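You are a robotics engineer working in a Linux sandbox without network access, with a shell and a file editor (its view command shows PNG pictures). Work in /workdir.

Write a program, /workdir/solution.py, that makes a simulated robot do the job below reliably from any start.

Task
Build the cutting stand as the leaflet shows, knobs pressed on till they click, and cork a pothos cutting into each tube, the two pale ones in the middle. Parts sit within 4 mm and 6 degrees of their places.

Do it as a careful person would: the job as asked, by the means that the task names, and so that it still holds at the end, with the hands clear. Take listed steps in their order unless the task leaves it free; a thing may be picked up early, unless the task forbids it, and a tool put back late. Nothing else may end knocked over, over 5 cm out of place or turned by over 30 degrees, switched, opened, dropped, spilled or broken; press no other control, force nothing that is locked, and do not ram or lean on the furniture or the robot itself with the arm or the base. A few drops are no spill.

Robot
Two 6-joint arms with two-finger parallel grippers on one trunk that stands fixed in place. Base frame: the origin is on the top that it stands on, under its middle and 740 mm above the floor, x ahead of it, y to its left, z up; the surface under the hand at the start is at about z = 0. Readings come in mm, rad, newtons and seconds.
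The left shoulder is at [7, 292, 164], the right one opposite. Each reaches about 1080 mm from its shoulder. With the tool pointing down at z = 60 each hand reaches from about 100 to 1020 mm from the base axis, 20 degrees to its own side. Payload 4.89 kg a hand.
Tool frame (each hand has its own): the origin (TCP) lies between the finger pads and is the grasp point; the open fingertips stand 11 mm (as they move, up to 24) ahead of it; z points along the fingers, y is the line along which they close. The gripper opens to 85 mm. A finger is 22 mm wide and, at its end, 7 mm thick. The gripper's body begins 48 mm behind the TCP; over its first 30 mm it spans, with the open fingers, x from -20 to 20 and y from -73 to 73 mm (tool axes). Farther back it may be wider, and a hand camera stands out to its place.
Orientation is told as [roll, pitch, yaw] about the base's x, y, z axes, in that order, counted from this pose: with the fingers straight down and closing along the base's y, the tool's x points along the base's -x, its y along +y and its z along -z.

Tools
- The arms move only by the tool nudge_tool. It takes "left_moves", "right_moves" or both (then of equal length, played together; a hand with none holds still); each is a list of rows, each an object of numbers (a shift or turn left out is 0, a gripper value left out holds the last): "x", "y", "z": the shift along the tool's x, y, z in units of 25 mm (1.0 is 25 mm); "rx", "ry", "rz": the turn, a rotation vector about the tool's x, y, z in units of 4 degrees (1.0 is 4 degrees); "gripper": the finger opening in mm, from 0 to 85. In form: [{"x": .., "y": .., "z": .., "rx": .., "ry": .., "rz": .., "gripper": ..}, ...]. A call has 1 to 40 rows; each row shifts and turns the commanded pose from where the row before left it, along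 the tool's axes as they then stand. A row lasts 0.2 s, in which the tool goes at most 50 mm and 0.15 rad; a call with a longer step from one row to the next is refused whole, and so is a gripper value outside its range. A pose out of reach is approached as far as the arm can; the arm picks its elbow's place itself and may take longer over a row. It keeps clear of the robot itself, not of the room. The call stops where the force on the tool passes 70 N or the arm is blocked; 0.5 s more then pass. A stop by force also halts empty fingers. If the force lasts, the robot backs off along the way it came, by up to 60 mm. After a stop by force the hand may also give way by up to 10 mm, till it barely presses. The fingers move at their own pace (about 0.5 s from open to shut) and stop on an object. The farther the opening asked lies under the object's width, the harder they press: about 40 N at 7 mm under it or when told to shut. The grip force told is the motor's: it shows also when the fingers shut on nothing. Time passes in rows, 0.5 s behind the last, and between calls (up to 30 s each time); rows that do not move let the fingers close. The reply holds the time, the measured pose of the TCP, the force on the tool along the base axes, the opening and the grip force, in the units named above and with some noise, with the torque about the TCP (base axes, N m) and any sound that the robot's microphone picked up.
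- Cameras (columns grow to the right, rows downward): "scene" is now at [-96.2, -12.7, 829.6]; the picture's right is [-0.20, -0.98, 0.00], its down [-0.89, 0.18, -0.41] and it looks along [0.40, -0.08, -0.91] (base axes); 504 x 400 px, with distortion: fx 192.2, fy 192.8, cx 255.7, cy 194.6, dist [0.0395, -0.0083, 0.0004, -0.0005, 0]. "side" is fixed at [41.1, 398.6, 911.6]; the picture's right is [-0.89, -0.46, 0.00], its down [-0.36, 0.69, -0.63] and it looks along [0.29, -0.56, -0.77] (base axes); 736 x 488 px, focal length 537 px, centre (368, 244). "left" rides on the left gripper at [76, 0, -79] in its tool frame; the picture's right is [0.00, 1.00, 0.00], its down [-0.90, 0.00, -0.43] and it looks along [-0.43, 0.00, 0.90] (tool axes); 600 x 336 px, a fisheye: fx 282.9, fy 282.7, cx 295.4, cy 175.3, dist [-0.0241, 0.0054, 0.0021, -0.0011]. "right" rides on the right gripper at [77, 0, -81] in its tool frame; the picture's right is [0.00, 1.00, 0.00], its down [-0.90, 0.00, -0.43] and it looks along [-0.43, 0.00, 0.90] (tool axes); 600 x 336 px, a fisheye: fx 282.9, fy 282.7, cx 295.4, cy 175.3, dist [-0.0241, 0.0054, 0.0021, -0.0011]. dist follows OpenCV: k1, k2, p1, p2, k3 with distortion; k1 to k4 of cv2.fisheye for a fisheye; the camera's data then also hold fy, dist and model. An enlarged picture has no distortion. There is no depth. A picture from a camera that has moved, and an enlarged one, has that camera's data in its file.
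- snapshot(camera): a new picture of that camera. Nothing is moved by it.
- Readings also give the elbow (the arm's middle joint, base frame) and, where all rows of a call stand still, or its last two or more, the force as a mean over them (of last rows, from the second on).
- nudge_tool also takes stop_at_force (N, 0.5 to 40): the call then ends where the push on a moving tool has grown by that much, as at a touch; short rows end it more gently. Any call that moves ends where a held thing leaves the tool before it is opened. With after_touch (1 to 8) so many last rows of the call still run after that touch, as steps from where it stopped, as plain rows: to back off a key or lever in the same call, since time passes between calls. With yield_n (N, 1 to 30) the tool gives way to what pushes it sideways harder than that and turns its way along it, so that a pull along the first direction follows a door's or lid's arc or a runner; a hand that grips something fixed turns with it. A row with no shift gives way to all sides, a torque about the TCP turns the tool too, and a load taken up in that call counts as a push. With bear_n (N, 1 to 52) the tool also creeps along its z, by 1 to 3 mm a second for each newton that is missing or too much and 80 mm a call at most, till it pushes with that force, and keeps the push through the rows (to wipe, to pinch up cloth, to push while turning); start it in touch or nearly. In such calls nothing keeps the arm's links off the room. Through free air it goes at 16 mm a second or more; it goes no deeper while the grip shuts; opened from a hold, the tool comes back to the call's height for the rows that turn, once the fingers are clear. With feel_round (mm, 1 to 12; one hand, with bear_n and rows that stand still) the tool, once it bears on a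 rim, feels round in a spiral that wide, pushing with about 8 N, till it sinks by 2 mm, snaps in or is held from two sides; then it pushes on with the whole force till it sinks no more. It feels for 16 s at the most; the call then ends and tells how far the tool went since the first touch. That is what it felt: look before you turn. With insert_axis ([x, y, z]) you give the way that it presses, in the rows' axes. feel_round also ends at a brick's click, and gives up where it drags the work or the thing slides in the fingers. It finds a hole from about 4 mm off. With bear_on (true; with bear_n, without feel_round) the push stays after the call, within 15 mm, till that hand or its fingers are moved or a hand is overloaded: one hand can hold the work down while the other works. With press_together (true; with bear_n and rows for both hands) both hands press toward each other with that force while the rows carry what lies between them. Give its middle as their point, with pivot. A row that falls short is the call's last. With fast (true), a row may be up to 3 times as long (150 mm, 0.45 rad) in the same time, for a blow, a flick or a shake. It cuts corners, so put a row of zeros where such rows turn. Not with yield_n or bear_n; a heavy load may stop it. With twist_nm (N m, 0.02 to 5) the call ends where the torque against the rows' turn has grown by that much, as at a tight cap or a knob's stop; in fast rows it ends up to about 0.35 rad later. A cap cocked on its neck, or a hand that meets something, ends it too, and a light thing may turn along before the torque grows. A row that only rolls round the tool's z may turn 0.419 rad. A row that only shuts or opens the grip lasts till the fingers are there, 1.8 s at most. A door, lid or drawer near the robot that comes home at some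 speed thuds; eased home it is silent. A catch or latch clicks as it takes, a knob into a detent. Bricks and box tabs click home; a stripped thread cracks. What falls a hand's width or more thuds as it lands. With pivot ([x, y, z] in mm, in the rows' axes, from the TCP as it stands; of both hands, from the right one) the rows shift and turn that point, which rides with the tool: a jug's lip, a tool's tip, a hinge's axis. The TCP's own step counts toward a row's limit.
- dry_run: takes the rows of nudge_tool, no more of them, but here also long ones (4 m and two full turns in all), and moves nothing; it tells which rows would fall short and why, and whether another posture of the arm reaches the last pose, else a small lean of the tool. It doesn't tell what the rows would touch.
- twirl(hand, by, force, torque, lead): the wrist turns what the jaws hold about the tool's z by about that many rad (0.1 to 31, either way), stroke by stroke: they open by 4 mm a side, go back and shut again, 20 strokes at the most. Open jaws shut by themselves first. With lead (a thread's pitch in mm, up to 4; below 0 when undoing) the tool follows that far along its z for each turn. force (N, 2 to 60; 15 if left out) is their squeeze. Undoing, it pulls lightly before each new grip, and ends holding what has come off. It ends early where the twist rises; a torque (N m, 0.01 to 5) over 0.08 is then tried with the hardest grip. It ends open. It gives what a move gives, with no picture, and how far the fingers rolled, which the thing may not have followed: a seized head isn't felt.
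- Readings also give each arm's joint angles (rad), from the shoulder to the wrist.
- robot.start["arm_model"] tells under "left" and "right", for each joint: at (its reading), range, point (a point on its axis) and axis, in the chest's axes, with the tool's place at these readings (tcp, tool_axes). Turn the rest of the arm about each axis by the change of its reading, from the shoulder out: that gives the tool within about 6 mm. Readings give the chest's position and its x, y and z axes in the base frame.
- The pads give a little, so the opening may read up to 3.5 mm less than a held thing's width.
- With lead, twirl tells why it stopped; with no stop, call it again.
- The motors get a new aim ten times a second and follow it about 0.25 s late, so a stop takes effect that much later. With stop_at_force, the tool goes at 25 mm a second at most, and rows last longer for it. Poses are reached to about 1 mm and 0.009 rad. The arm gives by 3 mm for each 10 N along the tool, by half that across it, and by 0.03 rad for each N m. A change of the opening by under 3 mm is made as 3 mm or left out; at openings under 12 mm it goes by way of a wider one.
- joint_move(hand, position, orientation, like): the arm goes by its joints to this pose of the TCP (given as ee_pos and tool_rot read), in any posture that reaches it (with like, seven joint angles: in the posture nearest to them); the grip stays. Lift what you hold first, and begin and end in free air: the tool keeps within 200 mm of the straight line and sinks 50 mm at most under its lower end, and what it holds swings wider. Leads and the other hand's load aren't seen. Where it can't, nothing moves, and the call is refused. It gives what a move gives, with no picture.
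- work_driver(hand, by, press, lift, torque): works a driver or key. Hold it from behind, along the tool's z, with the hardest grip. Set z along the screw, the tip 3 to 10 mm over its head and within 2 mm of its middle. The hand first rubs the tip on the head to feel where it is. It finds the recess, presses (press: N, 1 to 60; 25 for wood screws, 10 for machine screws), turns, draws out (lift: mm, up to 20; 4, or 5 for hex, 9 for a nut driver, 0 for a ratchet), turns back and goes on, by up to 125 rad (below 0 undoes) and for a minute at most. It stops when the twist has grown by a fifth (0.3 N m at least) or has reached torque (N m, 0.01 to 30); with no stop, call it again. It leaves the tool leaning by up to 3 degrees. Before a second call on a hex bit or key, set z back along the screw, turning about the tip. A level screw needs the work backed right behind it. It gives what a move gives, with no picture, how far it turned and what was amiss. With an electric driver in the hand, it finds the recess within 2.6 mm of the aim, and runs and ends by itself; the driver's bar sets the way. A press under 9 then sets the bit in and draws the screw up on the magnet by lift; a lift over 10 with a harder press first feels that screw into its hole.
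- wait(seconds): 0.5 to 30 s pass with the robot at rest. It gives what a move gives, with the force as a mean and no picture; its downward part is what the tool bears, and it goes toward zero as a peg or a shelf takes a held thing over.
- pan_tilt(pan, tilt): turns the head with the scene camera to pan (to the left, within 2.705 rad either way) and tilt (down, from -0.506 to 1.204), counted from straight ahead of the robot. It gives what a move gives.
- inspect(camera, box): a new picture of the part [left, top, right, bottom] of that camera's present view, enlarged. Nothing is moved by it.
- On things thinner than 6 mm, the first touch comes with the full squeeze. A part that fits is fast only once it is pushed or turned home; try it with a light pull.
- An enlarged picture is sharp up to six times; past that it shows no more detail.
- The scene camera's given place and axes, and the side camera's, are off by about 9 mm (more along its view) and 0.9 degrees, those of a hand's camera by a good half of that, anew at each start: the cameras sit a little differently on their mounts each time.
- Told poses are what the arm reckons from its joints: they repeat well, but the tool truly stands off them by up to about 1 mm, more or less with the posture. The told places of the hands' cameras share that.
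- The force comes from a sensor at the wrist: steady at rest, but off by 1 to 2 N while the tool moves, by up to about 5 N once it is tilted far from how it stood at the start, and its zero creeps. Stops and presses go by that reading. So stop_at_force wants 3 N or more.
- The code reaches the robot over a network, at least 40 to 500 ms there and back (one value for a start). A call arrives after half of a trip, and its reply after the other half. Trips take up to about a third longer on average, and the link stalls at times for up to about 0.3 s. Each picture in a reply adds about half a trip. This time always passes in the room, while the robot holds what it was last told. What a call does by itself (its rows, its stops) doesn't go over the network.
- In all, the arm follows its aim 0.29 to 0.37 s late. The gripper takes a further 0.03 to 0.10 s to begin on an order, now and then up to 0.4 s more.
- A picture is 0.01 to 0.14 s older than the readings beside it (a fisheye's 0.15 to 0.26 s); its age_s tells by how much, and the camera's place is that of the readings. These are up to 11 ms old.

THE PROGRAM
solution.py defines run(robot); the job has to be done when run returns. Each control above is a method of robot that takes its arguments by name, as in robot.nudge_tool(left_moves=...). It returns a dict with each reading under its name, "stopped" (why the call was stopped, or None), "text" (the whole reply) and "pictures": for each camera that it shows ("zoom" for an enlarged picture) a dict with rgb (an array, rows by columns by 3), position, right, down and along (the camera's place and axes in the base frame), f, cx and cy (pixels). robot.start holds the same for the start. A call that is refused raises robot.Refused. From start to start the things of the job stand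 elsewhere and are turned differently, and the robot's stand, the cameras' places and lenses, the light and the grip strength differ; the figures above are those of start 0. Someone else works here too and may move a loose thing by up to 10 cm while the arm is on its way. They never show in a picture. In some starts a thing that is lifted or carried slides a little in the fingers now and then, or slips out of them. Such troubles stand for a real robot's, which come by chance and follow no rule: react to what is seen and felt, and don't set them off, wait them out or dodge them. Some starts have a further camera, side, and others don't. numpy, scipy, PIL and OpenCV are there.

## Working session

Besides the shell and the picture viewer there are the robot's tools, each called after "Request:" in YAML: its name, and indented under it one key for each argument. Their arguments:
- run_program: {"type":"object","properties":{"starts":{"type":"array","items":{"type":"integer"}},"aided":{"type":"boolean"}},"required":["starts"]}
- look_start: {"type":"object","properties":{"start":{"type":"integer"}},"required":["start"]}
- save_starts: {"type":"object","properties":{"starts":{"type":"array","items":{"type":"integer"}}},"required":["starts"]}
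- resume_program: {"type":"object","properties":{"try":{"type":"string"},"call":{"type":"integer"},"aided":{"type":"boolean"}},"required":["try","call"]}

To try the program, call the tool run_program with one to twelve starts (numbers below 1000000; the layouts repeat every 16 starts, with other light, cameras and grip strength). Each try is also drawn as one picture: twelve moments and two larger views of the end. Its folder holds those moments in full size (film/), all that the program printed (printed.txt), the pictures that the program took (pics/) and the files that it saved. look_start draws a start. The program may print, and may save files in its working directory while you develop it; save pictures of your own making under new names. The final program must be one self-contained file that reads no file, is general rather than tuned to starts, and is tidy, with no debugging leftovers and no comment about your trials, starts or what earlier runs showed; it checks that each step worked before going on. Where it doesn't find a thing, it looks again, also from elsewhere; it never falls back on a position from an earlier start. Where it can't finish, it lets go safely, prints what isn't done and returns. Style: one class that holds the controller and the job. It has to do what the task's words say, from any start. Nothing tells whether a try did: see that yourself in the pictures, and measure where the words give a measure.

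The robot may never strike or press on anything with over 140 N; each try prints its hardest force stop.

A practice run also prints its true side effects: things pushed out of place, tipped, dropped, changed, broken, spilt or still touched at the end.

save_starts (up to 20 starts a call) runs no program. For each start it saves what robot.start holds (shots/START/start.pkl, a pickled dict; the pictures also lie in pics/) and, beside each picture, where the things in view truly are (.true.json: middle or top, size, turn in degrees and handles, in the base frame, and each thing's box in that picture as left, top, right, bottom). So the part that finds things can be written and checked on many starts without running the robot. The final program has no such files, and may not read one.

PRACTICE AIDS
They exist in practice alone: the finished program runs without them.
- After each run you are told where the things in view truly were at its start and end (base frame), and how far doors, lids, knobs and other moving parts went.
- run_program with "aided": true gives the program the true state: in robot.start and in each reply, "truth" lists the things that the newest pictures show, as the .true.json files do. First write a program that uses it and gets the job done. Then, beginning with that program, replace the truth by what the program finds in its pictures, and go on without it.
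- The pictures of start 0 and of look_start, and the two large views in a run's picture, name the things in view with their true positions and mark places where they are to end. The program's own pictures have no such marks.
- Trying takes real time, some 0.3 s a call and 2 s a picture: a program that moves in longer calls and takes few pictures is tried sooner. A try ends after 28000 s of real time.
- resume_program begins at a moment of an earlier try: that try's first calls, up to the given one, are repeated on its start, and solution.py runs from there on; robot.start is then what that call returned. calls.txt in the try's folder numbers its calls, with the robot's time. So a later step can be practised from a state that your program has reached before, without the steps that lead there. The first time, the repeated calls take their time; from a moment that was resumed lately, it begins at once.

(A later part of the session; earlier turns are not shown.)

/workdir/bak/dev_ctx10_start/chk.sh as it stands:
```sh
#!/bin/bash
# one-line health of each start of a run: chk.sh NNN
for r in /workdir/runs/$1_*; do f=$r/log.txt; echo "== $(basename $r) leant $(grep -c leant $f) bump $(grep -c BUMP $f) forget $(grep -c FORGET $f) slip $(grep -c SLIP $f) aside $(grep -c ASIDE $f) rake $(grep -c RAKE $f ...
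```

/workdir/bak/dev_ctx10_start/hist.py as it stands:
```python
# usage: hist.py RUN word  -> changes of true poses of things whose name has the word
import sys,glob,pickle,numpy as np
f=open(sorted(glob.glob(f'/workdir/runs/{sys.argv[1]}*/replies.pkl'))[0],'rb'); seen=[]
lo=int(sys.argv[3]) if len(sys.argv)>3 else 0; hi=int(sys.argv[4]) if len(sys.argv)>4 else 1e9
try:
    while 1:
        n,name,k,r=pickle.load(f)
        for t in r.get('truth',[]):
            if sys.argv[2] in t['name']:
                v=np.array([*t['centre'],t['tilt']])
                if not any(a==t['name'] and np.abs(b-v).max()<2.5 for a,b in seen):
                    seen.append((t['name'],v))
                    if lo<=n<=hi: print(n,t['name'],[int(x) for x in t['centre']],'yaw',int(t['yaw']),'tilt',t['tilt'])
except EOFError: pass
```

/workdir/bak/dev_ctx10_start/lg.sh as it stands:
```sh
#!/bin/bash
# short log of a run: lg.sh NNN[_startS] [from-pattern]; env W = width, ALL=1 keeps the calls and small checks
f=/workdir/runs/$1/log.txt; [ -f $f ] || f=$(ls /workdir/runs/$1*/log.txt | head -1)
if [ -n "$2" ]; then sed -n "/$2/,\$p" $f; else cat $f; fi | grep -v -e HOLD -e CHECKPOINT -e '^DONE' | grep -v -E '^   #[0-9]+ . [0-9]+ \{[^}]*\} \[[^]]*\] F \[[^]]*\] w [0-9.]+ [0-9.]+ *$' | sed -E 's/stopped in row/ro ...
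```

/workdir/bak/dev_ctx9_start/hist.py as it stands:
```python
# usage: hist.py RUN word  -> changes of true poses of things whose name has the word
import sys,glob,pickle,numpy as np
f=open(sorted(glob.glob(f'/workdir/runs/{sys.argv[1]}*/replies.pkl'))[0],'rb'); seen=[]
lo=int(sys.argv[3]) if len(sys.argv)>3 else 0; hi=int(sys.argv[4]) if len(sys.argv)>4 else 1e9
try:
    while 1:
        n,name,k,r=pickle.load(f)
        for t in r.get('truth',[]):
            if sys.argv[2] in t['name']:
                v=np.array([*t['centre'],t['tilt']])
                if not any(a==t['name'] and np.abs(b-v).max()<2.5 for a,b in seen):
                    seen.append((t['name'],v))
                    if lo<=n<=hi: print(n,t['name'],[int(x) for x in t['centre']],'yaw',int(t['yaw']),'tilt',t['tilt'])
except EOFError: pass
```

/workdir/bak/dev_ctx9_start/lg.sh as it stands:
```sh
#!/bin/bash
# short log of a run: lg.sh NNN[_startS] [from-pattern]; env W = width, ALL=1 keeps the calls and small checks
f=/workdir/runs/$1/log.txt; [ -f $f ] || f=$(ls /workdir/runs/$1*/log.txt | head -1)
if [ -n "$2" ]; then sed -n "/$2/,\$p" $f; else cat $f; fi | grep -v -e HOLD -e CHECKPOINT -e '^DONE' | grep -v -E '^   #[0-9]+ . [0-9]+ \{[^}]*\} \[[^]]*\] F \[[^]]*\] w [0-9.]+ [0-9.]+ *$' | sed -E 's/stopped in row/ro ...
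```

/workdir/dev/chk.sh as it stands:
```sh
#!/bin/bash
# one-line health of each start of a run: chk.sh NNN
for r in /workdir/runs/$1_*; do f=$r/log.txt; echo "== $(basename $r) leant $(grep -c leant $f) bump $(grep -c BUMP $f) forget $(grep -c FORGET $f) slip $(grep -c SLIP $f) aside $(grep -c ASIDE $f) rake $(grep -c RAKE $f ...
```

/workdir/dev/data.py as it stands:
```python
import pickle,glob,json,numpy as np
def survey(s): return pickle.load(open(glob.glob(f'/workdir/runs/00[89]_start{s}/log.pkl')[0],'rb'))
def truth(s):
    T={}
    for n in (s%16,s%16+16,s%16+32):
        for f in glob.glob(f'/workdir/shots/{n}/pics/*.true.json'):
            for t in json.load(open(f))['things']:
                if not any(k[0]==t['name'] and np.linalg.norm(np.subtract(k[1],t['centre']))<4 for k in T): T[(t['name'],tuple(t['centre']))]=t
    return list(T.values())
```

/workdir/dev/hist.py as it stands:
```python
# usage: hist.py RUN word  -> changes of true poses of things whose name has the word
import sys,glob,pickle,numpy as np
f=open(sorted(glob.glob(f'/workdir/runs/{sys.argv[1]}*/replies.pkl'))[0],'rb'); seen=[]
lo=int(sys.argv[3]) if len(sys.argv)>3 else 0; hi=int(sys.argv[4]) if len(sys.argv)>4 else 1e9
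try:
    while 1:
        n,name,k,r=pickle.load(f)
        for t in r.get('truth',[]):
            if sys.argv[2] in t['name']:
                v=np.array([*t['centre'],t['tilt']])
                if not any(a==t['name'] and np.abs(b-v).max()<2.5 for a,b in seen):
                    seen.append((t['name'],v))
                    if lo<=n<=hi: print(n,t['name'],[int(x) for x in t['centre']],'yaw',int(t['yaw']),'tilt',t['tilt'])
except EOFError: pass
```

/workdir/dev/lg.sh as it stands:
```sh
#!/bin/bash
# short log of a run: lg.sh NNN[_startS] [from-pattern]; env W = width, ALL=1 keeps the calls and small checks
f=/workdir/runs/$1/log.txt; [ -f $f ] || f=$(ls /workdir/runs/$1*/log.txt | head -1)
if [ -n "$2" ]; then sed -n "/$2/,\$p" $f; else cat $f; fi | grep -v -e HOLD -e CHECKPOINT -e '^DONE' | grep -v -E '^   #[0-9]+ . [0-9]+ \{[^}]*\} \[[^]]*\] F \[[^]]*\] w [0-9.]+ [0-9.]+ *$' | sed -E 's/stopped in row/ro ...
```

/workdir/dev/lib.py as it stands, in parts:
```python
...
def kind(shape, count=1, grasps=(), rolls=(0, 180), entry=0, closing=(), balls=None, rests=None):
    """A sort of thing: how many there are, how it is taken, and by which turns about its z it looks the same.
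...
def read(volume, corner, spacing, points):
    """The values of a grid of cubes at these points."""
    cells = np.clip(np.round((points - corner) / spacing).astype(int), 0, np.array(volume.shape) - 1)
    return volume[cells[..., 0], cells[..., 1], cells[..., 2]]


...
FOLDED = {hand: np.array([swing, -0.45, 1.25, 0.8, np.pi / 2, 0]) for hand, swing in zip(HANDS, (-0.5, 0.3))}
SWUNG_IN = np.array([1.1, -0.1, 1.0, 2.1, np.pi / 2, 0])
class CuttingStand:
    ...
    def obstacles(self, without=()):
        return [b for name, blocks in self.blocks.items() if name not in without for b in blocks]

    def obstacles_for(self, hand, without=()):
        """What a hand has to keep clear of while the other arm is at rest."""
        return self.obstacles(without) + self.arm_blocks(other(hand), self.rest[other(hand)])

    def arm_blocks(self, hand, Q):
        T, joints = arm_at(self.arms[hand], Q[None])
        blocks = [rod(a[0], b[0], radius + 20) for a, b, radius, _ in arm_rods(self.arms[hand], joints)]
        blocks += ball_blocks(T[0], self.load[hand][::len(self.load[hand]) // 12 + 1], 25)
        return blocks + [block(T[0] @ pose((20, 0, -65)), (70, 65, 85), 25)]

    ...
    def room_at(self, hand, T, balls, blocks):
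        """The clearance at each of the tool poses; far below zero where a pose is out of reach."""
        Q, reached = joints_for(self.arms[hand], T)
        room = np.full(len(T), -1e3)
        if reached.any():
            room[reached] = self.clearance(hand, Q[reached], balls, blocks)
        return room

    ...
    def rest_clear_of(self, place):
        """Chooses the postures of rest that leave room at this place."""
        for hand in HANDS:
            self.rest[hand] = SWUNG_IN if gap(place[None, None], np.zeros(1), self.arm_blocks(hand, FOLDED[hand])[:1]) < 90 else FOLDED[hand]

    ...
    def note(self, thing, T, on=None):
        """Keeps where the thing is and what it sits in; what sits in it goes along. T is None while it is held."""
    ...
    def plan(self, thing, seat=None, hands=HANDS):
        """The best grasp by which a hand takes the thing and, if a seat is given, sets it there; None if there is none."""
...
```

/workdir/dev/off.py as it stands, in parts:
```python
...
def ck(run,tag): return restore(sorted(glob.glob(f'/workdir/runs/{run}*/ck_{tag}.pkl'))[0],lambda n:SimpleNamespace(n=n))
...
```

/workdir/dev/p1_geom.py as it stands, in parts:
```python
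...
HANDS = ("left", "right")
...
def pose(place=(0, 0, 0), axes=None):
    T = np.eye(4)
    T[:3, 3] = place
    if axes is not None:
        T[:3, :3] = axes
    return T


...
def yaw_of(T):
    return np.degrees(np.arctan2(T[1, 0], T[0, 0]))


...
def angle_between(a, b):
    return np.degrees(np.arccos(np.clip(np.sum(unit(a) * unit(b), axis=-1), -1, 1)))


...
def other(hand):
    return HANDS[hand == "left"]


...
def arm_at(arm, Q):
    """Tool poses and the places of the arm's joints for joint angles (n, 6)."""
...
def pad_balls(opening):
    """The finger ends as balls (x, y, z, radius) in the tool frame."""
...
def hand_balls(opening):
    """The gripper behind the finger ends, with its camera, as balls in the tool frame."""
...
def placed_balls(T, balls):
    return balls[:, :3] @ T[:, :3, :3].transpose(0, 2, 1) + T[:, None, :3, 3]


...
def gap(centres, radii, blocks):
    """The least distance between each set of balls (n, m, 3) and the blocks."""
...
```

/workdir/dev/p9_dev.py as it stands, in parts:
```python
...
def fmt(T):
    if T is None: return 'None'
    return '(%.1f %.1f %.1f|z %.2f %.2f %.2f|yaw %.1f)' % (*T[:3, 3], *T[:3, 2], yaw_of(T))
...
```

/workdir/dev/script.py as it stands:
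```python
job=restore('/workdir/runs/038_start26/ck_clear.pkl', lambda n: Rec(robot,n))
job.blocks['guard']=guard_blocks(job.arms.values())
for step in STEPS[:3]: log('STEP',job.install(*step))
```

```bash
cd /workdir; ALL=1 W=230 dev/lg.sh 041_start26 | sed -n 1,50p; python dev/hist.py 041_start26 upright | cut -c1-120 | head -30
```

```text
 examine upright 8 (469.3 -13.7 9.0|z 0.00 1.00 0.00) 0.9 [0.6 0.3]
 reach upright 8 left w 36 58 tilt 60 (469.4 49.4 28.1|z -0.00 -0.50 -0.87) score 3.08 [ 0. 0. 60.]
 in place 0.98
 #108 l 20 {} [443.6, 49.3, 185.0] F [0.4, -0.1, -0.7] w 26.8 0.0 heard: thud / row 7 (left hand): the held thing left the tool; 
 not brought row 7 (left hand): the held thing left the tool; [94. 77.]
 FORGET upright 8 [444. 49. 0.]
 search upright [457. 56. 18.]
 discover upright [(0.89, '(458.0 -21.6 9.0|z -0.15 0.99 0.00)'), (0.55, '(380.5 -113.7 18.0|z -0.17 -0.99 0.00)'), (0.53, '(467.6 -95.5 31.4|z 0.00 -1.00 -0.09)'), (0.31, '(365.0 -133.8 37.0|z -0.22 -0.98 0.00)'), (0.23, '(325.1 
 examine upright 9 (469.4 -105.4 9.0|z -0.01 -1.00 0.00) 0.91 [0.2 0.4]
 reach upright 9 left w 36 45.0 tilt 60 (469.1 -168.4 28.1|z 0.00 0.50 -0.87) score 2.72 [ 0. 0. 60.]
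 in place 0.95
 #127 l 5 {} [468.7, -167.7, 88.6] F [-0.2, -0.1, 2.2] w 26.8 0.1 row 5 (left hand): the held thing left the tool; 
 SLIP upright 9
 examine upright 9 (468.6 -106.5 9.0|z -0.11 -0.99 0.00) 0.98 [1.4 5.9]
 reach upright 9 left w 36 58 tilt 60 (461.7 -169.1 28.1|z 0.05 0.50 -0.87) score 3.14 [ 0. 0. 60.]
 in place 0.98
 track plinth 2 0.88 [-0.1 -0.1 0.16]
 bias [ 0.4 -0. 0.2]
 #145 l 15 {'stop_at_force': 8} [374.9, 56.9, 91.4] F [0.7, -0.4, 5.1] w 36.0 31.1 row 13 (left hand): FORCE
 left to go 0.4 [ 0. -0.3]
 seated upright 9 1 0.8 [-0.2 0.2 -0.1 -0.1 0. -0.1]
STEP True
 examine upright 17 (458.2 -21.1 9.0|z -0.15 0.99 0.00) 0.8 [0.6 0.1]
ASIDE upright 17 None
RAKE upright 17 1.4 [ 42. 106. 0.] [ -6. 20. -19.]
 reach upright 17 left w 3 3 tilt 122 (435.7 -56.3 34.3|z 0.22 0.57 -0.79) score 1.4 [ 42. 106. 0.]
 in place 0.78
 examine upright 17 (488.4 80.6 9.0|z -0.55 0.83 0.00) 0.75 [27.3 24.8]
ASIDE upright 17 1.07
 reach upright 17 right w 36 58 tilt 90 (452.0 135.6 25.6|z 0.00 -0.00 -1.00) score 1.07 [ 0. 0. 60.]
 in place 0.96
 #175 r 10 {'stop_at_force': 4} [53.5, -139.1, 27.1] F [-0.1, -0.6, 0.3] w 36.0 30.8 row 10 (right hand): FORCE
 set down upright 17 (120.0 -140.0 9.0|z -1.00 0.00 0.00)
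 examine upright 17 (120.3 -139.9 9.0|z -1.00 0.01 0.00) 0.95 [0.3 0.5]
 reach upright 17 right w 36 58 tilt 60 (43.2 -139.2 28.1|z 0.50 -0.00 -0.87) score 3.86 [ 0. 0. 60.]
 in place 0.99
 track plinth 2 0.84 [-0.02 0.15 -0.16]
 bias [ 0.6 -0.8 0.7]
 #194 r 15 {'stop_at_force': 8} [331.7, -209.4, 122.4] F [-1.3, 1.1, 3.9] w 36.0 31.8 row 4 (right hand): FORCE
 left to go 17.1 [-0.6 0.5]
 follow plinth 2 (353.9 -76.7 0.0|z 0.00 0.00 1.00) 0.95 [0.2 0. ]
 track plinth 2 0.9 [-0.01 0.07 -0.08]
 see hold 3 0.73 [ 0.8 -0.2 0.8 0.5 -0.3 0.5] [(0.73, 1), (0.49, 10), (0.53, 9), (0.36, 30), (0.33, 23), (0.37, 43), (0.27, 37), (0.28, 65), (0.27, 46), (0.19, 76), (0.26, 69)]
 bias [ 0.9 -0.1 -0.1]
 #211 r 15 {'stop_at_force': 8} [332.2, -210.2, 106.3] F [-2.1, 0.8, 4.6] w 36.0 31.5 row 13 (right hand): FORCE
 left to go -0.1 [-0.3 -0.2]
 seated upright 17 1 0.8 [ 0.1 -0.3 -0.1 0.1 -0.1 -0. ]
STEP True
 examine rail 7 (229.0 -69.1 0.0|z 0.00 0.00 1.00) 1.0 [0.1 0. ]
 reach rail 7 right w 46 68 tilt 0 (229.0 -69.1 24.3|z 0.00 0.00 -1.00) score 4.0 [ 0. 0. 60.]
96 wooden upright [469, 34, 9] yaw 90 tilt 90
96 wooden upright [469, -153, 9] yaw -90 tilt 90
107 wooden upright [470, 33, 67] yaw 88 tilt 86
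108 wooden upright [451, 25, 9] yaw 104 tilt 90
127 wooden upright [464, -153, 9] yaw -88 tilt 90
140 wooden upright [464, -153, 69] yaw 82 tilt 90
141 wooden upright [378, 77, 106] yaw 81 tilt 0
143 wooden upright [378, 77, 99] yaw 81 tilt 0
144 wooden upright [377, 77, 95] yaw 81 tilt 0
145 wooden upright [378, 76, 76] yaw 81 tilt 0
159 wooden upright [463, 119, 9] yaw 17 tilt 90
173 wooden upright [463, 118, 67] yaw -177 tilt 90
174 wooden upright [74, -140, 54] yaw -122 tilt 90
175 wooden upright [74, -140, 9] yaw 161 tilt 90
188 wooden upright [74, -141, 69] yaw -139 tilt 90
189 wooden upright [328, -227, 106] yaw -97 tilt 2
190 wooden upright [330, -230, 105] yaw -99 tilt 0
192 wooden upright [330, -230, 99] yaw -99 tilt 0
193 wooden upright [329, -229, 94] yaw -99 tilt 0
196 wooden upright [191, -238, 545] yaw 17 tilt 60
211 wooden upright [329, -230, 76] yaw -99 tilt 0
```

```bash
cd /workdir; echo "CuttingStand(Rec(robot,0)).work()" > dev/script.py
```

```text
(no output)
```

Request:
run_program:
  starts: [39,40,44,45]
  aided: true

```text
start 39: the program ran to its end; ended at 1151 s after 357 calls; force stops 0; side effects: none; picture: runs/042_start39/film.png
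truly, at the start (base frame, mm): stand plinth middle [335.0, 19.0, 14.0], turned -87.0 degrees; wooden upright middle [467.0, 133.0, 9.0], turned 87.0 degrees; wooden upright middle [467.0, -56.0, 9.0], turned -96.0 degrees; tube rail middle [168.0, 72.0, 8.0], turned 102.0 degrees; glass tube middle [304.0, 277.0, 79.0], turned 93.0 degrees; glass tube middle [360.0, 280.0, 79.0], turned 93.0 degrees; glass tube middle [416.0, 283.0, 79.0], turned 93.0 degrees; glass tube middle [472.0, 286.0, 79.0], turned 93.0 degrees; dark pothos cutting middle [123.0, 87.0, 19.0], turned -114.0 degrees; pale pothos cutting middle [201.0, -110.0, 28.0], turned -103.0 degrees; pale pothos cutting middle [404.0, -233.0, 101.0], turned -156.0 degrees; dark pothos cutting middle [448.0, -341.0, 14.0], turned 128.0 degrees; brass knob middle [186.0, 358.0, 12.0], turned 96.0 degrees; brass knob middle [240.0, 355.0, 12.0], turned -135.0 degrees; spacer batten middle [382.0, 530.0, 10.0], turned 180.0 degrees; spacer batten middle [439.0, 530.0, 10.0], turned -180.0 degrees
truly, at the end (base frame, mm): stand plinth middle [335.0, 19.0, 14.0], turned -87.0 degrees; wooden upright middle [344.0, -136.0, 76.0], turned -86.0 degrees; wooden upright middle [326.0, 174.0, 76.0], turned 93.0 degrees; tube rail middle [335.0, 19.0, 121.0], turned 94.0 degrees; glass tube middle [304.0, 278.0, 79.0], turned 93.0 degrees; glass tube middle [360.0, 280.0, 79.0], turned 93.0 degrees; glass tube middle [416.0, 283.0, 79.0], turned 93.0 degrees; glass tube middle [472.0, 286.0, 79.0], turned 93.0 degrees; dark pothos cutting middle [325.0, -351.0, 14.0], turned -45.0 degrees; pale pothos cutting middle [120.0, -138.0, 19.0], turned -92.0 degrees; pale pothos cutting middle [404.0, -233.0, 101.0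], turned -156.0 degrees; dark pothos cutting middle [448.0, -341.0, 14.0], turned 128.0 degrees; brass knob middle [261.0, 282.0, 12.0], turned 89.0 degrees; brass knob middle [344.0, -136.0, 140.0], turned -179.0 degrees
Not done: the knob, 155 mm from the plinth's middle.
Not done: the tube, -99 mm from the plinth's middle.
Not done: the tube, -33 mm from the plinth's middle.
Not done: the tube, 33 mm from the plinth's middle.
Not done: the tube, 99 mm from the plinth's middle.
Not done: the dark cutting, 99 mm from the plinth's middle.
Not done: the pale cutting, 33 mm from the plinth's middle.
Not done: the pale cutting, -33 mm from the plinth's middle.
Not done: the dark cutting, -99 mm from the plinth's middle.

start 40: the program ran to its end; ended at 1563 s after 545 calls; force stops 0; side effects: none; picture: runs/042_start40/film.png
truly, at the start (base frame, mm): stand plinth middle [379.0, -82.0, 14.0], turned -90.0 degrees; wooden upright middle [481.0, 23.0, 9.0], turned 99.0 degrees; wooden upright middle [473.0, -133.0, 9.0], turned -37.0 degrees; tube rail middle [216.0, -67.0, 8.0], turned -89.0 degrees; glass tube middle [228.0, 232.0, 79.0], turned 76.0 degrees; glass tube middle [282.0, 218.0, 79.0], turned 76.0 degrees; glass tube middle [336.0, 204.0, 79.0], turned 76.0 degrees; glass tube middle [391.0, 190.0, 79.0], turned 76.0 degrees; dark pothos cutting middle [214.0, -256.0, 14.0], turned -105.0 degrees; pale pothos cutting middle [183.0, -204.0, 16.0], turned -71.0 degrees; pale pothos cutting middle [527.0, -217.0, 19.0], turned -9.0 degrees; dark pothos cutting middle [218.0, -166.0, 23.0], turned -100.0 degrees; brass knob middle [277.0, 4.0, 12.0], turned -34.0 degrees; brass knob middle [152.0, 294.0, 12.0], turned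 142.0 degrees; cutting holder middle [340.0, -317.0, 51.0], turned -90.0 degrees; cutting stand leaflet middle [629.0, -32.0, 133.0], turned -89.0 degrees
truly, at the end (base frame, mm): stand plinth middle [379.0, -82.0, 14.0], turned -90.0 degrees; wooden upright middle [380.0, -237.0, 76.0], turned -89.0 degrees; wooden upright middle [379.0, 73.0, 76.0], turned 91.0 degrees; tube rail middle [379.0, -81.0, 121.0], turned -90.0 degrees; glass tube middle [378.0, 17.0, 83.0], turned 60.0 degrees; glass tube middle [378.0, -49.0, 83.0], turned 46.0 degrees; glass tube middle [379.0, -114.0, 83.0], turned 44.0 degrees; glass tube middle [379.0, -181.0, 83.0], turned 45.0 degrees; dark pothos cutting middle [379.0, -181.0, 159.0], turned -56.0 degrees; pale pothos cutting middle [378.0, -43.0, 154.0], turned 91.0 degrees; pale pothos cutting middle [374.0, -116.0, 154.0], turned -165.0 degrees; dark pothos cutting middle [379.0, 18.0, 159.0], turned 156.0 degrees; brass knob middle [380.0, -237.0, 140.0], turned -76.0 degrees; brass knob middle [379.0, 73.0, 140.0], turned 128.0 degrees

start 44: the program ran to its end; ended at 1425 s after 537 calls; force stops 0; side effects: none; picture: runs/042_start44/film.png
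truly, at the start (base frame, mm): stand plinth middle [345.0, -44.0, 14.0], turned -95.0 degrees; wooden upright middle [468.0, 42.0, 9.0], turned 96.0 degrees; wooden upright middle [469.0, -172.0, 9.0], turned -64.0 degrees; tube rail middle [234.0, -68.0, 8.0], turned -90.0 degrees; glass tube middle [331.0, 212.0, 79.0], turned 90.0 degrees; glass tube middle [387.0, 212.0, 79.0], turned 90.0 degrees; glass tube middle [443.0, 212.0, 79.0], turned 90.0 degrees; glass tube middle [499.0, 211.0, 79.0], turned 90.0 degrees; dark pothos cutting middle [424.0, -254.0, 62.0], turned -161.0 degrees; pale pothos cutting middle [75.0, -183.0, 19.0], turned -28.0 degrees; pale pothos cutting middle [541.0, -330.0, 19.0], turned -152.0 degrees; dark pothos cutting middle [345.0, -395.0, 69.0], turned -97.0 degrees; brass knob middle [64.0, 207.0, 12.0], turned 18.0 degrees; brass knob middle [158.0, 91.0, 12.0], turned -15.0 degrees; cutting stand leaflet middle [639.0, -53.0, 133.0], turned -90.0 degrees; tube holder middle [415.0, 212.0, 21.0], turned -90.0 degrees
truly, at the end (base frame, mm): stand plinth middle [345.0, -44.0, 14.0], turned -95.0 degrees; wooden upright middle [359.0, 111.0, 76.0], turned 85.0 degrees; wooden upright middle [332.0, -198.0, 76.0], turned -95.0 degrees; tube rail middle [345.0, -44.0, 121.0], turned -95.0 degrees; glass tube middle [337.0, -141.0, 83.0], turned 55.0 degrees; glass tube middle [342.0, -76.0, 83.0], turned 55.0 degrees; glass tube middle [348.0, -11.0, 83.0], turned 55.0 degrees; glass tube middle [354.0, 56.0, 83.0], turned 70.0 degrees; dark pothos cutting middle [336.0, -141.0, 159.0], turned -156.0 degrees; pale pothos cutting middle [343.0, -12.0, 154.0], turned -178.0 degrees; pale pothos cutting middle [339.0,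 -72.0, 154.0], turned 131.0 degrees; dark pothos cutting middle [354.0, 56.0, 159.0], turned -49.0 degrees; brass knob middle [359.0, 111.0, 140.0], turned 43.0 degrees; brass knob middle [332.0, -198.0, 140.0], turned -20.0 degrees

start 45: the program ran to its end; ended at 1365 s after 498 calls; force stops 0; side effects: none; picture: runs/042_start45/film.png
truly, at the start (base frame, mm): stand plinth middle [372.0, -70.0, 14.0], turned -92.0 degrees; wooden upright middle [475.0, 84.0, 9.0], turned 100.0 degrees; wooden upright middle [477.0, -167.0, 9.0], turned -84.0 degrees; tube rail middle [155.0, -49.0, 8.0], turned -93.0 degrees; glass tube middle [291.0, 235.0, 79.0], turned 81.0 degrees; glass tube middle [346.0, 226.0, 79.0], turned 81.0 degrees; glass tube middle [402.0, 218.0, 79.0], turned 81.0 degrees; glass tube middle [457.0, 210.0, 79.0], turned 81.0 degrees; dark pothos cutting middle [278.0, -260.0, 14.0], turned 1.0 degrees; pale pothos cutting middle [299.0, -220.0, 12.0], turned -157.0 degrees; pale pothos cutting middle [533.0, -478.0, 12.0], turned 140.0 degrees; dark pothos cutting middle [297.0, -124.0, 28.0], turned -140.0 degrees; brass knob middle [110.0, 194.0, 12.0], turned -125.0 degrees; brass knob middle [193.0, 187.0, 12.0], turned -117.0 degrees; cutting stand leaflet middle [627.0, -45.0, 133.0], turned -89.0 degrees; board stack leaflet middle [628.0, 510.0, 133.0], turned -90.0 degrees
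truly, at the end (base frame, mm): stand plinth middle [372.0, -70.0, 14.0], turned -92.0 degrees; wooden upright middle [367.0, -225.0, 76.0], turned -92.0 degrees; wooden upright middle [378.0, 85.0, 76.0], turned 88.0 degrees; tube rail middle [372.0, -70.0, 121.0], turned -92.0 degrees; glass tube middle [375.0, 29.0, 83.0], turned 52.0 degrees; glass tube middle [373.0, -38.0, 83.0], turned 57.0 degrees; glass tube middle [370.0, -103.0, 83.0], turned 50.0 degrees; glass tube middle [368.0, -168.0, 83.0], turned 58.0 degrees; dark pothos cutting middle [375.0, 30.0, 159.0], turned -102.0 degrees; pale pothos cutting middle [376.0, -105.0, 154.0], turned -20.0 degrees; pale pothos cutting middle [375.0, -42.0, 154.0], turned -65.0 degrees; dark pothos cutting middle [368.0, -168.0, 159.0], turned -13.0 degrees; brass knob middle [378.0, 85.0, 140.0], turned -113.0 degrees; brass knob middle [367.0, -225.0, 140.0], turned -136.0 degrees
```

```bash
cd /workdir; dev/chk.sh 042 | grep -v "Not done"; ALL=1 W=200 dev/lg.sh 042_start39 "STEP 3" | grep -v -E "bias|touch|pressed" | sed -n 1,70p; python dev/hist.py 042_start39 knob | cut -c1-120 | head -30
```

```text
== 042_start39 leant 0 bump 0 forget 7 slip 0 aside 17 rake 13 shove 0 graspfail 1 noway 1 search 13 reach 10 thud 0 real 1276
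0.5 -0.3 0.0 1.2 
== 042_start40 leant 0 bump 0 forget 0 slip 0 aside 7 rake 4 shove 5 graspfail 0 noway 0 search 0 reach 21 thud 0 real 1562
14.7 -0.1 17.9 17.7 1.6 -0.3 1.3 1.5 -0.2 -0.1 0.0 -0.3 -1.0 3.1 1.9 6.2 
== 042_start44 leant 0 bump 0 forget 1 slip 0 aside 4 rake 0 shove 4 graspfail 0 noway 1 search 0 reach 18 thud 0 real 1532
1.9 16.1 -0.3 -0.1 1.6 1.6 0.0 0.2 -0.2 -0.9 5.9 3.7 -0.5 6.2 
== 042_start45 leant 0 bump 0 forget 0 slip 0 aside 4 rake 1 shove 1 graspfail 0 noway 0 search 0 reach 17 thud 0 real 1434
19.1 15.9 13.6 -2.8 1.3 -0.3 2.9 1.2 0.2 0.7 0.0 0.2 5.0 3.5 2.8 4.1 
STEP 3
 knob [0.72, 0.5, 0.62, 0.49, 0.52, 0.45, 0.53]
 bore 0.92 -0.11 1.0
 bore 0.72 0.07 1.0
 bore 0.46 0.03 1.0
 examine knob 11 (239.8 355.2 -0.0|z 0.00 0.00 1.00) 0.72 [0.7 0. ]
 reach knob 11 left w 24 46 tilt 20 (243.3 358.7 32.6|z -0.24 -0.24 -0.94) score 3.12 [ 0. 0. 60.]
 in place 0.7
 grasp failed
 knob [0.0, 0.0, 0.0, 0.0, 0.0, 0.0, 0.0]
 bore 0.92 0.01 1.0
 bore 0.72 0.01 1.0
 bore 0.73 -0.01 1.0
 examine knob 11 (239.8 355.2 -0.0|z 0.00 0.00 1.00) 0.0 [0. 0.]
 FORGET knob 11 [240. 355. -0.]
 discover knob [(0.88, '(185.6 287.9 0.0|z 0.00 0.00 1.00)'), (0.81, '(186.5 357.3 -2.9|z 0.00 0.00 1.00)'), (0.24, '(176.8 345.6 28.0|z 0.00 0.00 1.00)'), (0.15, '(207.7 271.0 28.0|z 0.00 0.00 1.00)'
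 knob [0.83, 0.48, 0.74, 0.54, 0.54, 0.49, 0.41]
 bore 0.92 -0.2 1.0
 bore 0.72 0.0 1.0
 bore 0.46 0.06 1.0
 examine knob 22 (185.6 288.4 -0.0|z 0.00 0.00 1.00) 0.83 [0.4 0.1]
 reach knob 22 left w 24 46 tilt 20 (186.9 283.6 32.6|z -0.09 0.33 -0.94) score 3.78 [ 0. 0. 60.]
 in place 0.72
 track rail 7 0.69 [0.2 0.06 0.46]
 #264 l 12 {'stop_at_force': 8} [342.8, -139.7, 162.3] F [-0.5, -0.3, 0.6] w 23.9 34.8 row 11 (left hand): FORCE
 left to go 1.2 [-0.7 -0.7]
 #269 l 8 {'stop_at_force': 4} [345.9, -134.9, 174.6] F [0.4, -0.3, 2.1] w 12.7 0.4 row 8 (left hand): FORCE
 #270 l 11 {'stop_at_force': 40} [346.1, -135.7, 173.4] F [-0.2, -0.2, 2.5] w 12.7 0.4 heard: snap / row 11 (left hand): FORCE
 #272 l 4 {'stop_at_force': 4} [345.0, -134.1, 173.2] F [-0.1, -1.0, 1.6] w 12.7 0.3 row 4 (left hand): FORCE
STEP 4
 knob [0.84, 0.6, 0.7, 0.71, 0.61, 0.56, 0.59]
 bore 0.92 -0.1 0.93
 bore 0.72 0.08 1.0
 bore 0.46 -0.06 1.0
 examine knob 10 (186.7 357.6 -0.0|z 0.00 0.00 1.00) 0.84 [0.3 0.1]
 reach knob 10 left w 24 46 tilt 40 (189.4 347.4 31.6|z -0.17 0.62 -0.77) score 2.76 [ 0. 0. 60.]
 in place 0.73
 #287 l 10 {} [252.5, 290.5, 188.4] F [0.4, -0.2, -2.9] w 16.3 0.0 row 5 (left hand): the held thing left the tool; 
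 not brought row 5 (left hand): the held thing left the tool; [145. 16.]
 FORGET knob 10 [253. 290. 0.]
 search knob [234. 336. 18.]
 discover knob [(0.84, '(251.7 264.1 0.0|z 0.00 0.00 1.00)'), (0.31, '(255.7 262.2 28.0|z 0.00 0.00 1.00)'), (0.09, '(198.4 251.0 28.0|z 0.00 0.00 1.00)'), (0.08, '(269.7 313.8 28.0|z 0.00 0.00 1.00)'
 knob [0.91, 0.58, 0.7, 0.51, 0.47, 0.54, 0.53]
 bore 0.71 0.02 1.0
 bore 0.92 -0.14 1.0
 bore 0.92 -0.21 0.81
 examine knob 24 (251.6 264.2 -0.0|z 0.00 0.00 1.00) 0.91 [0.1 0.1]
ASIDE knob 24 None
RAKE knob 24 -2.69 [14. 25. 0.] [-15. -23. 11.]
 reach knob 24 left w 3 3 tilt 38 (229.4 228.5 30.0|z 0.31 0.53 -0.79) score -2.69 [14. 25. 0.]
 in place 1.0
 knob [0.78, 0.55, 0.69, 0.58, 0.54, 0.53, 0.58]
 bore 0.92 -0.01 1.0
 bore 0.72 -0.01 1.0
 bore 0.46 -0.04 1.0
 examine knob 24 (261.5 282.8 -0.0|z 0.00 0.00 1.00) 0.78 [3.9 0.1]
ASIDE knob 24 None
RAKE knob 24 None None None
ASIDE knob 24 None
RAKE knob 24 None None None
ASIDE knob 24 None
RAKE knob 24 None None None
 FORGET knob 24 [262. 283. -0.]
 search knob [239. 318. 18.]
 discover knob [(0.92, '(261.1 282.4 0.0|z 0.00 0.00 1.00)'), (0.32, '(259.1 285.3 28.0|z 0.00 0.00 1.00)'), (0.11, '(207.4 261.6 28.0|z 0.00 0.00 1.00)')]
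 knob [0.8, 0.51, 0.77, 0.6, 0.51, 0.58, 0.6]
 bore 0.92 -0.01 1.0
 bore 0.72 0.01 1.0
 bore 0.45 -0.03 1.0
 examine knob 25 (261.3 282.3 -0.0|z 0.00 0.00 1.00) 0.8 [0.2 0. ]
1 brass knob [186, 358, 12] yaw 96 tilt 0
1 brass knob [240, 355, 12] yaw -135 tilt 0
236 brass knob [185, 288, 12] yaw -136 tilt 0
259 brass knob [187, 289, 72] yaw -137 tilt 2
260 brass knob [344, -135, 165] yaw -179 tilt 2
262 brass knob [345, -135, 159] yaw -178 tilt 2
263 brass knob [346, -135, 155] yaw -178 tilt 2
264 brass knob [345, -136, 141] yaw -178 tilt 2
286 brass knob [188, 358, 72] yaw 94 tilt 0
287 brass knob [252, 264, 12] yaw 86 tilt 0
306 brass knob [261, 282, 12] yaw 89 tilt 0
```

```bash
cd /workdir; cat > /tmp/a.py <<'E'
exec(open('/workdir/dev/off.py').read())
job=ck('042_start39','s3')
k=[t for t in job.things if t.name=='knob 10'][0]
for xy in ((251.6,264.2),(261.5,282.8)):
  job.note(k,pose((*xy,0)))
  print(xy,job.plan(k))
  for way in k.kind.grasps[:16:2]:
    takes=k.T@way.poses; pads=np.vstack([pad_balls(way.opening),pad_balls(way.width)]); body=hand_balls(way.opening)
    best=[]
    for T in takes:
        worst=(1e3,'')
        for back in (0,22,50):
            TT=(T@pose(-back*Z))[None]
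            for name,bl in job.blocks.items():
                if name in (k.name,'top'): continue
                worst=min(worst,(round(gap(placed_balls(TT,pads),pads[:,3],bl)[0]),'pad '+name),(round(gap(placed_balls(TT,body),body[:,3],bl)[0]),'body '+name))
            worst=min(worst,(round(job.room_at('left',TT,body,job.obstacles_for('left',[k.name]))[0])+1,'arm'))
        best.append(worst)
    print(way.opening,round(angle_between(way.poses[0][:3,2],-Z)),sorted(best)[::-1][:3])
print(fmt(job.rack.T),[(np.round(b[0][:3,3]),b[1],b[2]) for b in job.blocks[job.rack.name]])
print([(np.round(b[0][:3,3]),b[1],b[2]) for b in job.blocks['other kit']])
E
python /tmp/a.py
```

```text
(251.6, 264.2) None
46 0 [(-5, 'pad rack 1'), (-5, 'pad rack 1'), (-8, 'body tube 3')]
46 0 [(-5, 'pad rack 1'), (-5, 'pad rack 1'), (-8, 'body tube 3')]
46 20 [(-12, 'pad rack 1'), (-14, 'pad rack 1'), (-15, 'pad rack 1')]
46 20 [(-12, 'pad rack 1'), (-14, 'pad rack 1'), (-15, 'pad rack 1')]
46 40 [(-6, 'pad rack 1'), (-10, 'pad rack 1'), (-13, 'pad rack 1')]
46 40 [(-6, 'pad rack 1'), (-10, 'pad rack 1'), (-13, 'pad rack 1')]
46 60 [(-15, 'arm'), (-15, 'arm'), (-15, 'arm')]
46 60 [(-12, 'arm'), (-15, 'pad rack 1'), (-21, 'body rack 1')]
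(261.5, 282.8) None
46 0 [(-11, 'body tube 3'), (-13, 'pad rack 1'), (-14, 'pad rack 1')]
46 0 [(-11, 'body tube 3'), (-13, 'pad rack 1'), (-14, 'pad rack 1')]
46 20 [(-23, 'pad rack 1'), (-24, 'pad rack 1'), (-24, 'pad rack 1')]
46 20 [(-23, 'pad rack 1'), (-24, 'pad rack 1'), (-24, 'pad rack 1')]
46 40 [(-21, 'pad rack 1'), (-21, 'pad rack 1'), (-21, 'body tube 3')]
46 40 [(-21, 'pad rack 1'), (-21, 'pad rack 1'), (-21, 'body tube 3')]
46 60 [(-15, 'arm'), (-19, 'pad rack 1'), (-22, 'pad rack 1')]
46 60 [(-22, 'pad rack 1'), (-22, 'pad rack 1'), (-24, 'pad rack 1')]
(387.8 282.2 0.0|z 0.00 0.00 1.00|yaw 2.8) [(array([388., 282.,  21.]), array([115.,  35.,  21.]), np.float64(0.0))]
[(array([606., 615., 133.]), array([  1., 210., 153.]), 4), (array([703., 615., 132.]), array([ 20.,  60., 132.]), 0.0), (array([628., 615.,   0.]), array([ 95., 210.,   4.]), 0.0), (array([368., 765.,   0.]), array([170., 330.,  22.]), 0.0), (array([383., 915.,   0.]), array([150., 200., 130.]), 0.0)]
```

```bash
cd /workdir; cat > /tmp/a.py <<'E'
exec(open('/workdir/dev/off.py').read())
job=ck('042_start39','s3')
k=[t for t in job.things if t.name=='knob 10'][0]
for xy in ((251.6,264.2),):
 job.note(k,pose((*xy,0))); job.rest_clear_of(k.T[:3,3]); print(job.rest, [np.round(arm_at(job.arms[h],SWUNG_IN[None])[0][0,:3,3]) for h in HANDS], gap(k.T[None,None,:3,3],np.zeros(1),job.arm_blocks('left',FOLDED['left'])[:1]))
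 for hand in HANDS:
  for way in k.kind.grasps[4:16:2]:
    takes=k.T@way.poses; pads=np.vstack([pad_balls(way.opening),pad_balls(way.width)]); body=hand_balls(way.opening)
    best=[]
    for T in takes:
        worst=(1e3,''); w2=(1e3,'')
        for back in (0,22,50):
            TT=(T@pose(-back*Z))[None]
            for name,bl in job.blocks.items():
                if name in (k.name,'top'): continue
                worst=min(worst,(round(gap(placed_balls(TT,pads),pads[:,3],bl)[0]),'pad '+name),(round(gap(placed_balls(TT,body),body[:,3],bl)[0]),'body '+name))
            w2=min(w2,(round(job.room_at(hand,TT,body,[])[0]),'self'),(round(job.room_at(hand,TT,body,job.obstacles([k.name]))[0])+1,'arm'),(round(job.room_at(hand,TT,body,job.arm_blocks(other(hand),job.rest[other(hand)]))[0])+1,'other'))
        if worst[0]>0: best.append((w2,round(yaw_of(T)),worst))
    print(hand,round(angle_between(way.poses[0][:3,2],-Z)),sorted(best)[::-1][:3])
E
python /tmp/a.py
```

```text
{'left': array([-0.5       , -0.45      ,  1.25      ,  0.8       ,  1.57079633,
        0.        ]), 'right': array([ 0.3       , -0.45      ,  1.25      ,  0.8       ,  1.57079633,
        0.        ])} [array([ 179., -110.,  836.]), array([179., 110., 836.])] [1000.]
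left 20 [((-1000, 'self'), 180, (8, 'pad rack 1')), ((-1000, 'self'), 165, (1, 'pad rack 1')), ((-1000, 'self'), -165, (4, 'pad rack 1'))]
left 20 []
left 40 [((-1000, 'self'), 180, (8, 'pad rack 1')), ((-1000, 'self'), -165, (5, 'pad rack 1'))]
left 40 [((-1000, 'self'), 15, (5, 'pad rack 1')), ((-1000, 'self'), 0, (8, 'pad rack 1')), ((-1000, 'self'), -15, (2, 'body guard'))]
left 60 [((-1000, 'self'), 180, (9, 'body guard')), ((-1000, 'self'), -165, (7, 'pad rack 1'))]
left 60 [((-1000, 'self'), 15, (7, 'pad rack 1')), ((-1000, 'self'), 0, (9, 'body guard'))]
right 20 [((-59, 'other'), -165, (4, 'pad rack 1')), ((-75, 'other'), 180, (8, 'pad rack 1')), ((-88, 'other'), 165, (1, 'pad rack 1'))]
right 20 []
right 40 [((-80, 'other'), -165, (5, 'pad rack 1')), ((-111, 'other'), 180, (8, 'pad rack 1'))]
right 40 [((-80, 'other'), 15, (5, 'pad rack 1')), ((-111, 'other'), 0, (8, 'pad rack 1')), ((-122, 'other'), -15, (2, 'body guard'))]
right 60 [((-46, 'other'), -165, (7, 'pad rack 1')), ((-71, 'other'), 180, (9, 'body guard'))]
right 60 [((-55, 'other'), 15, (7, 'pad rack 1')), ((-81, 'other'), 0, (9, 'body guard'))]
```

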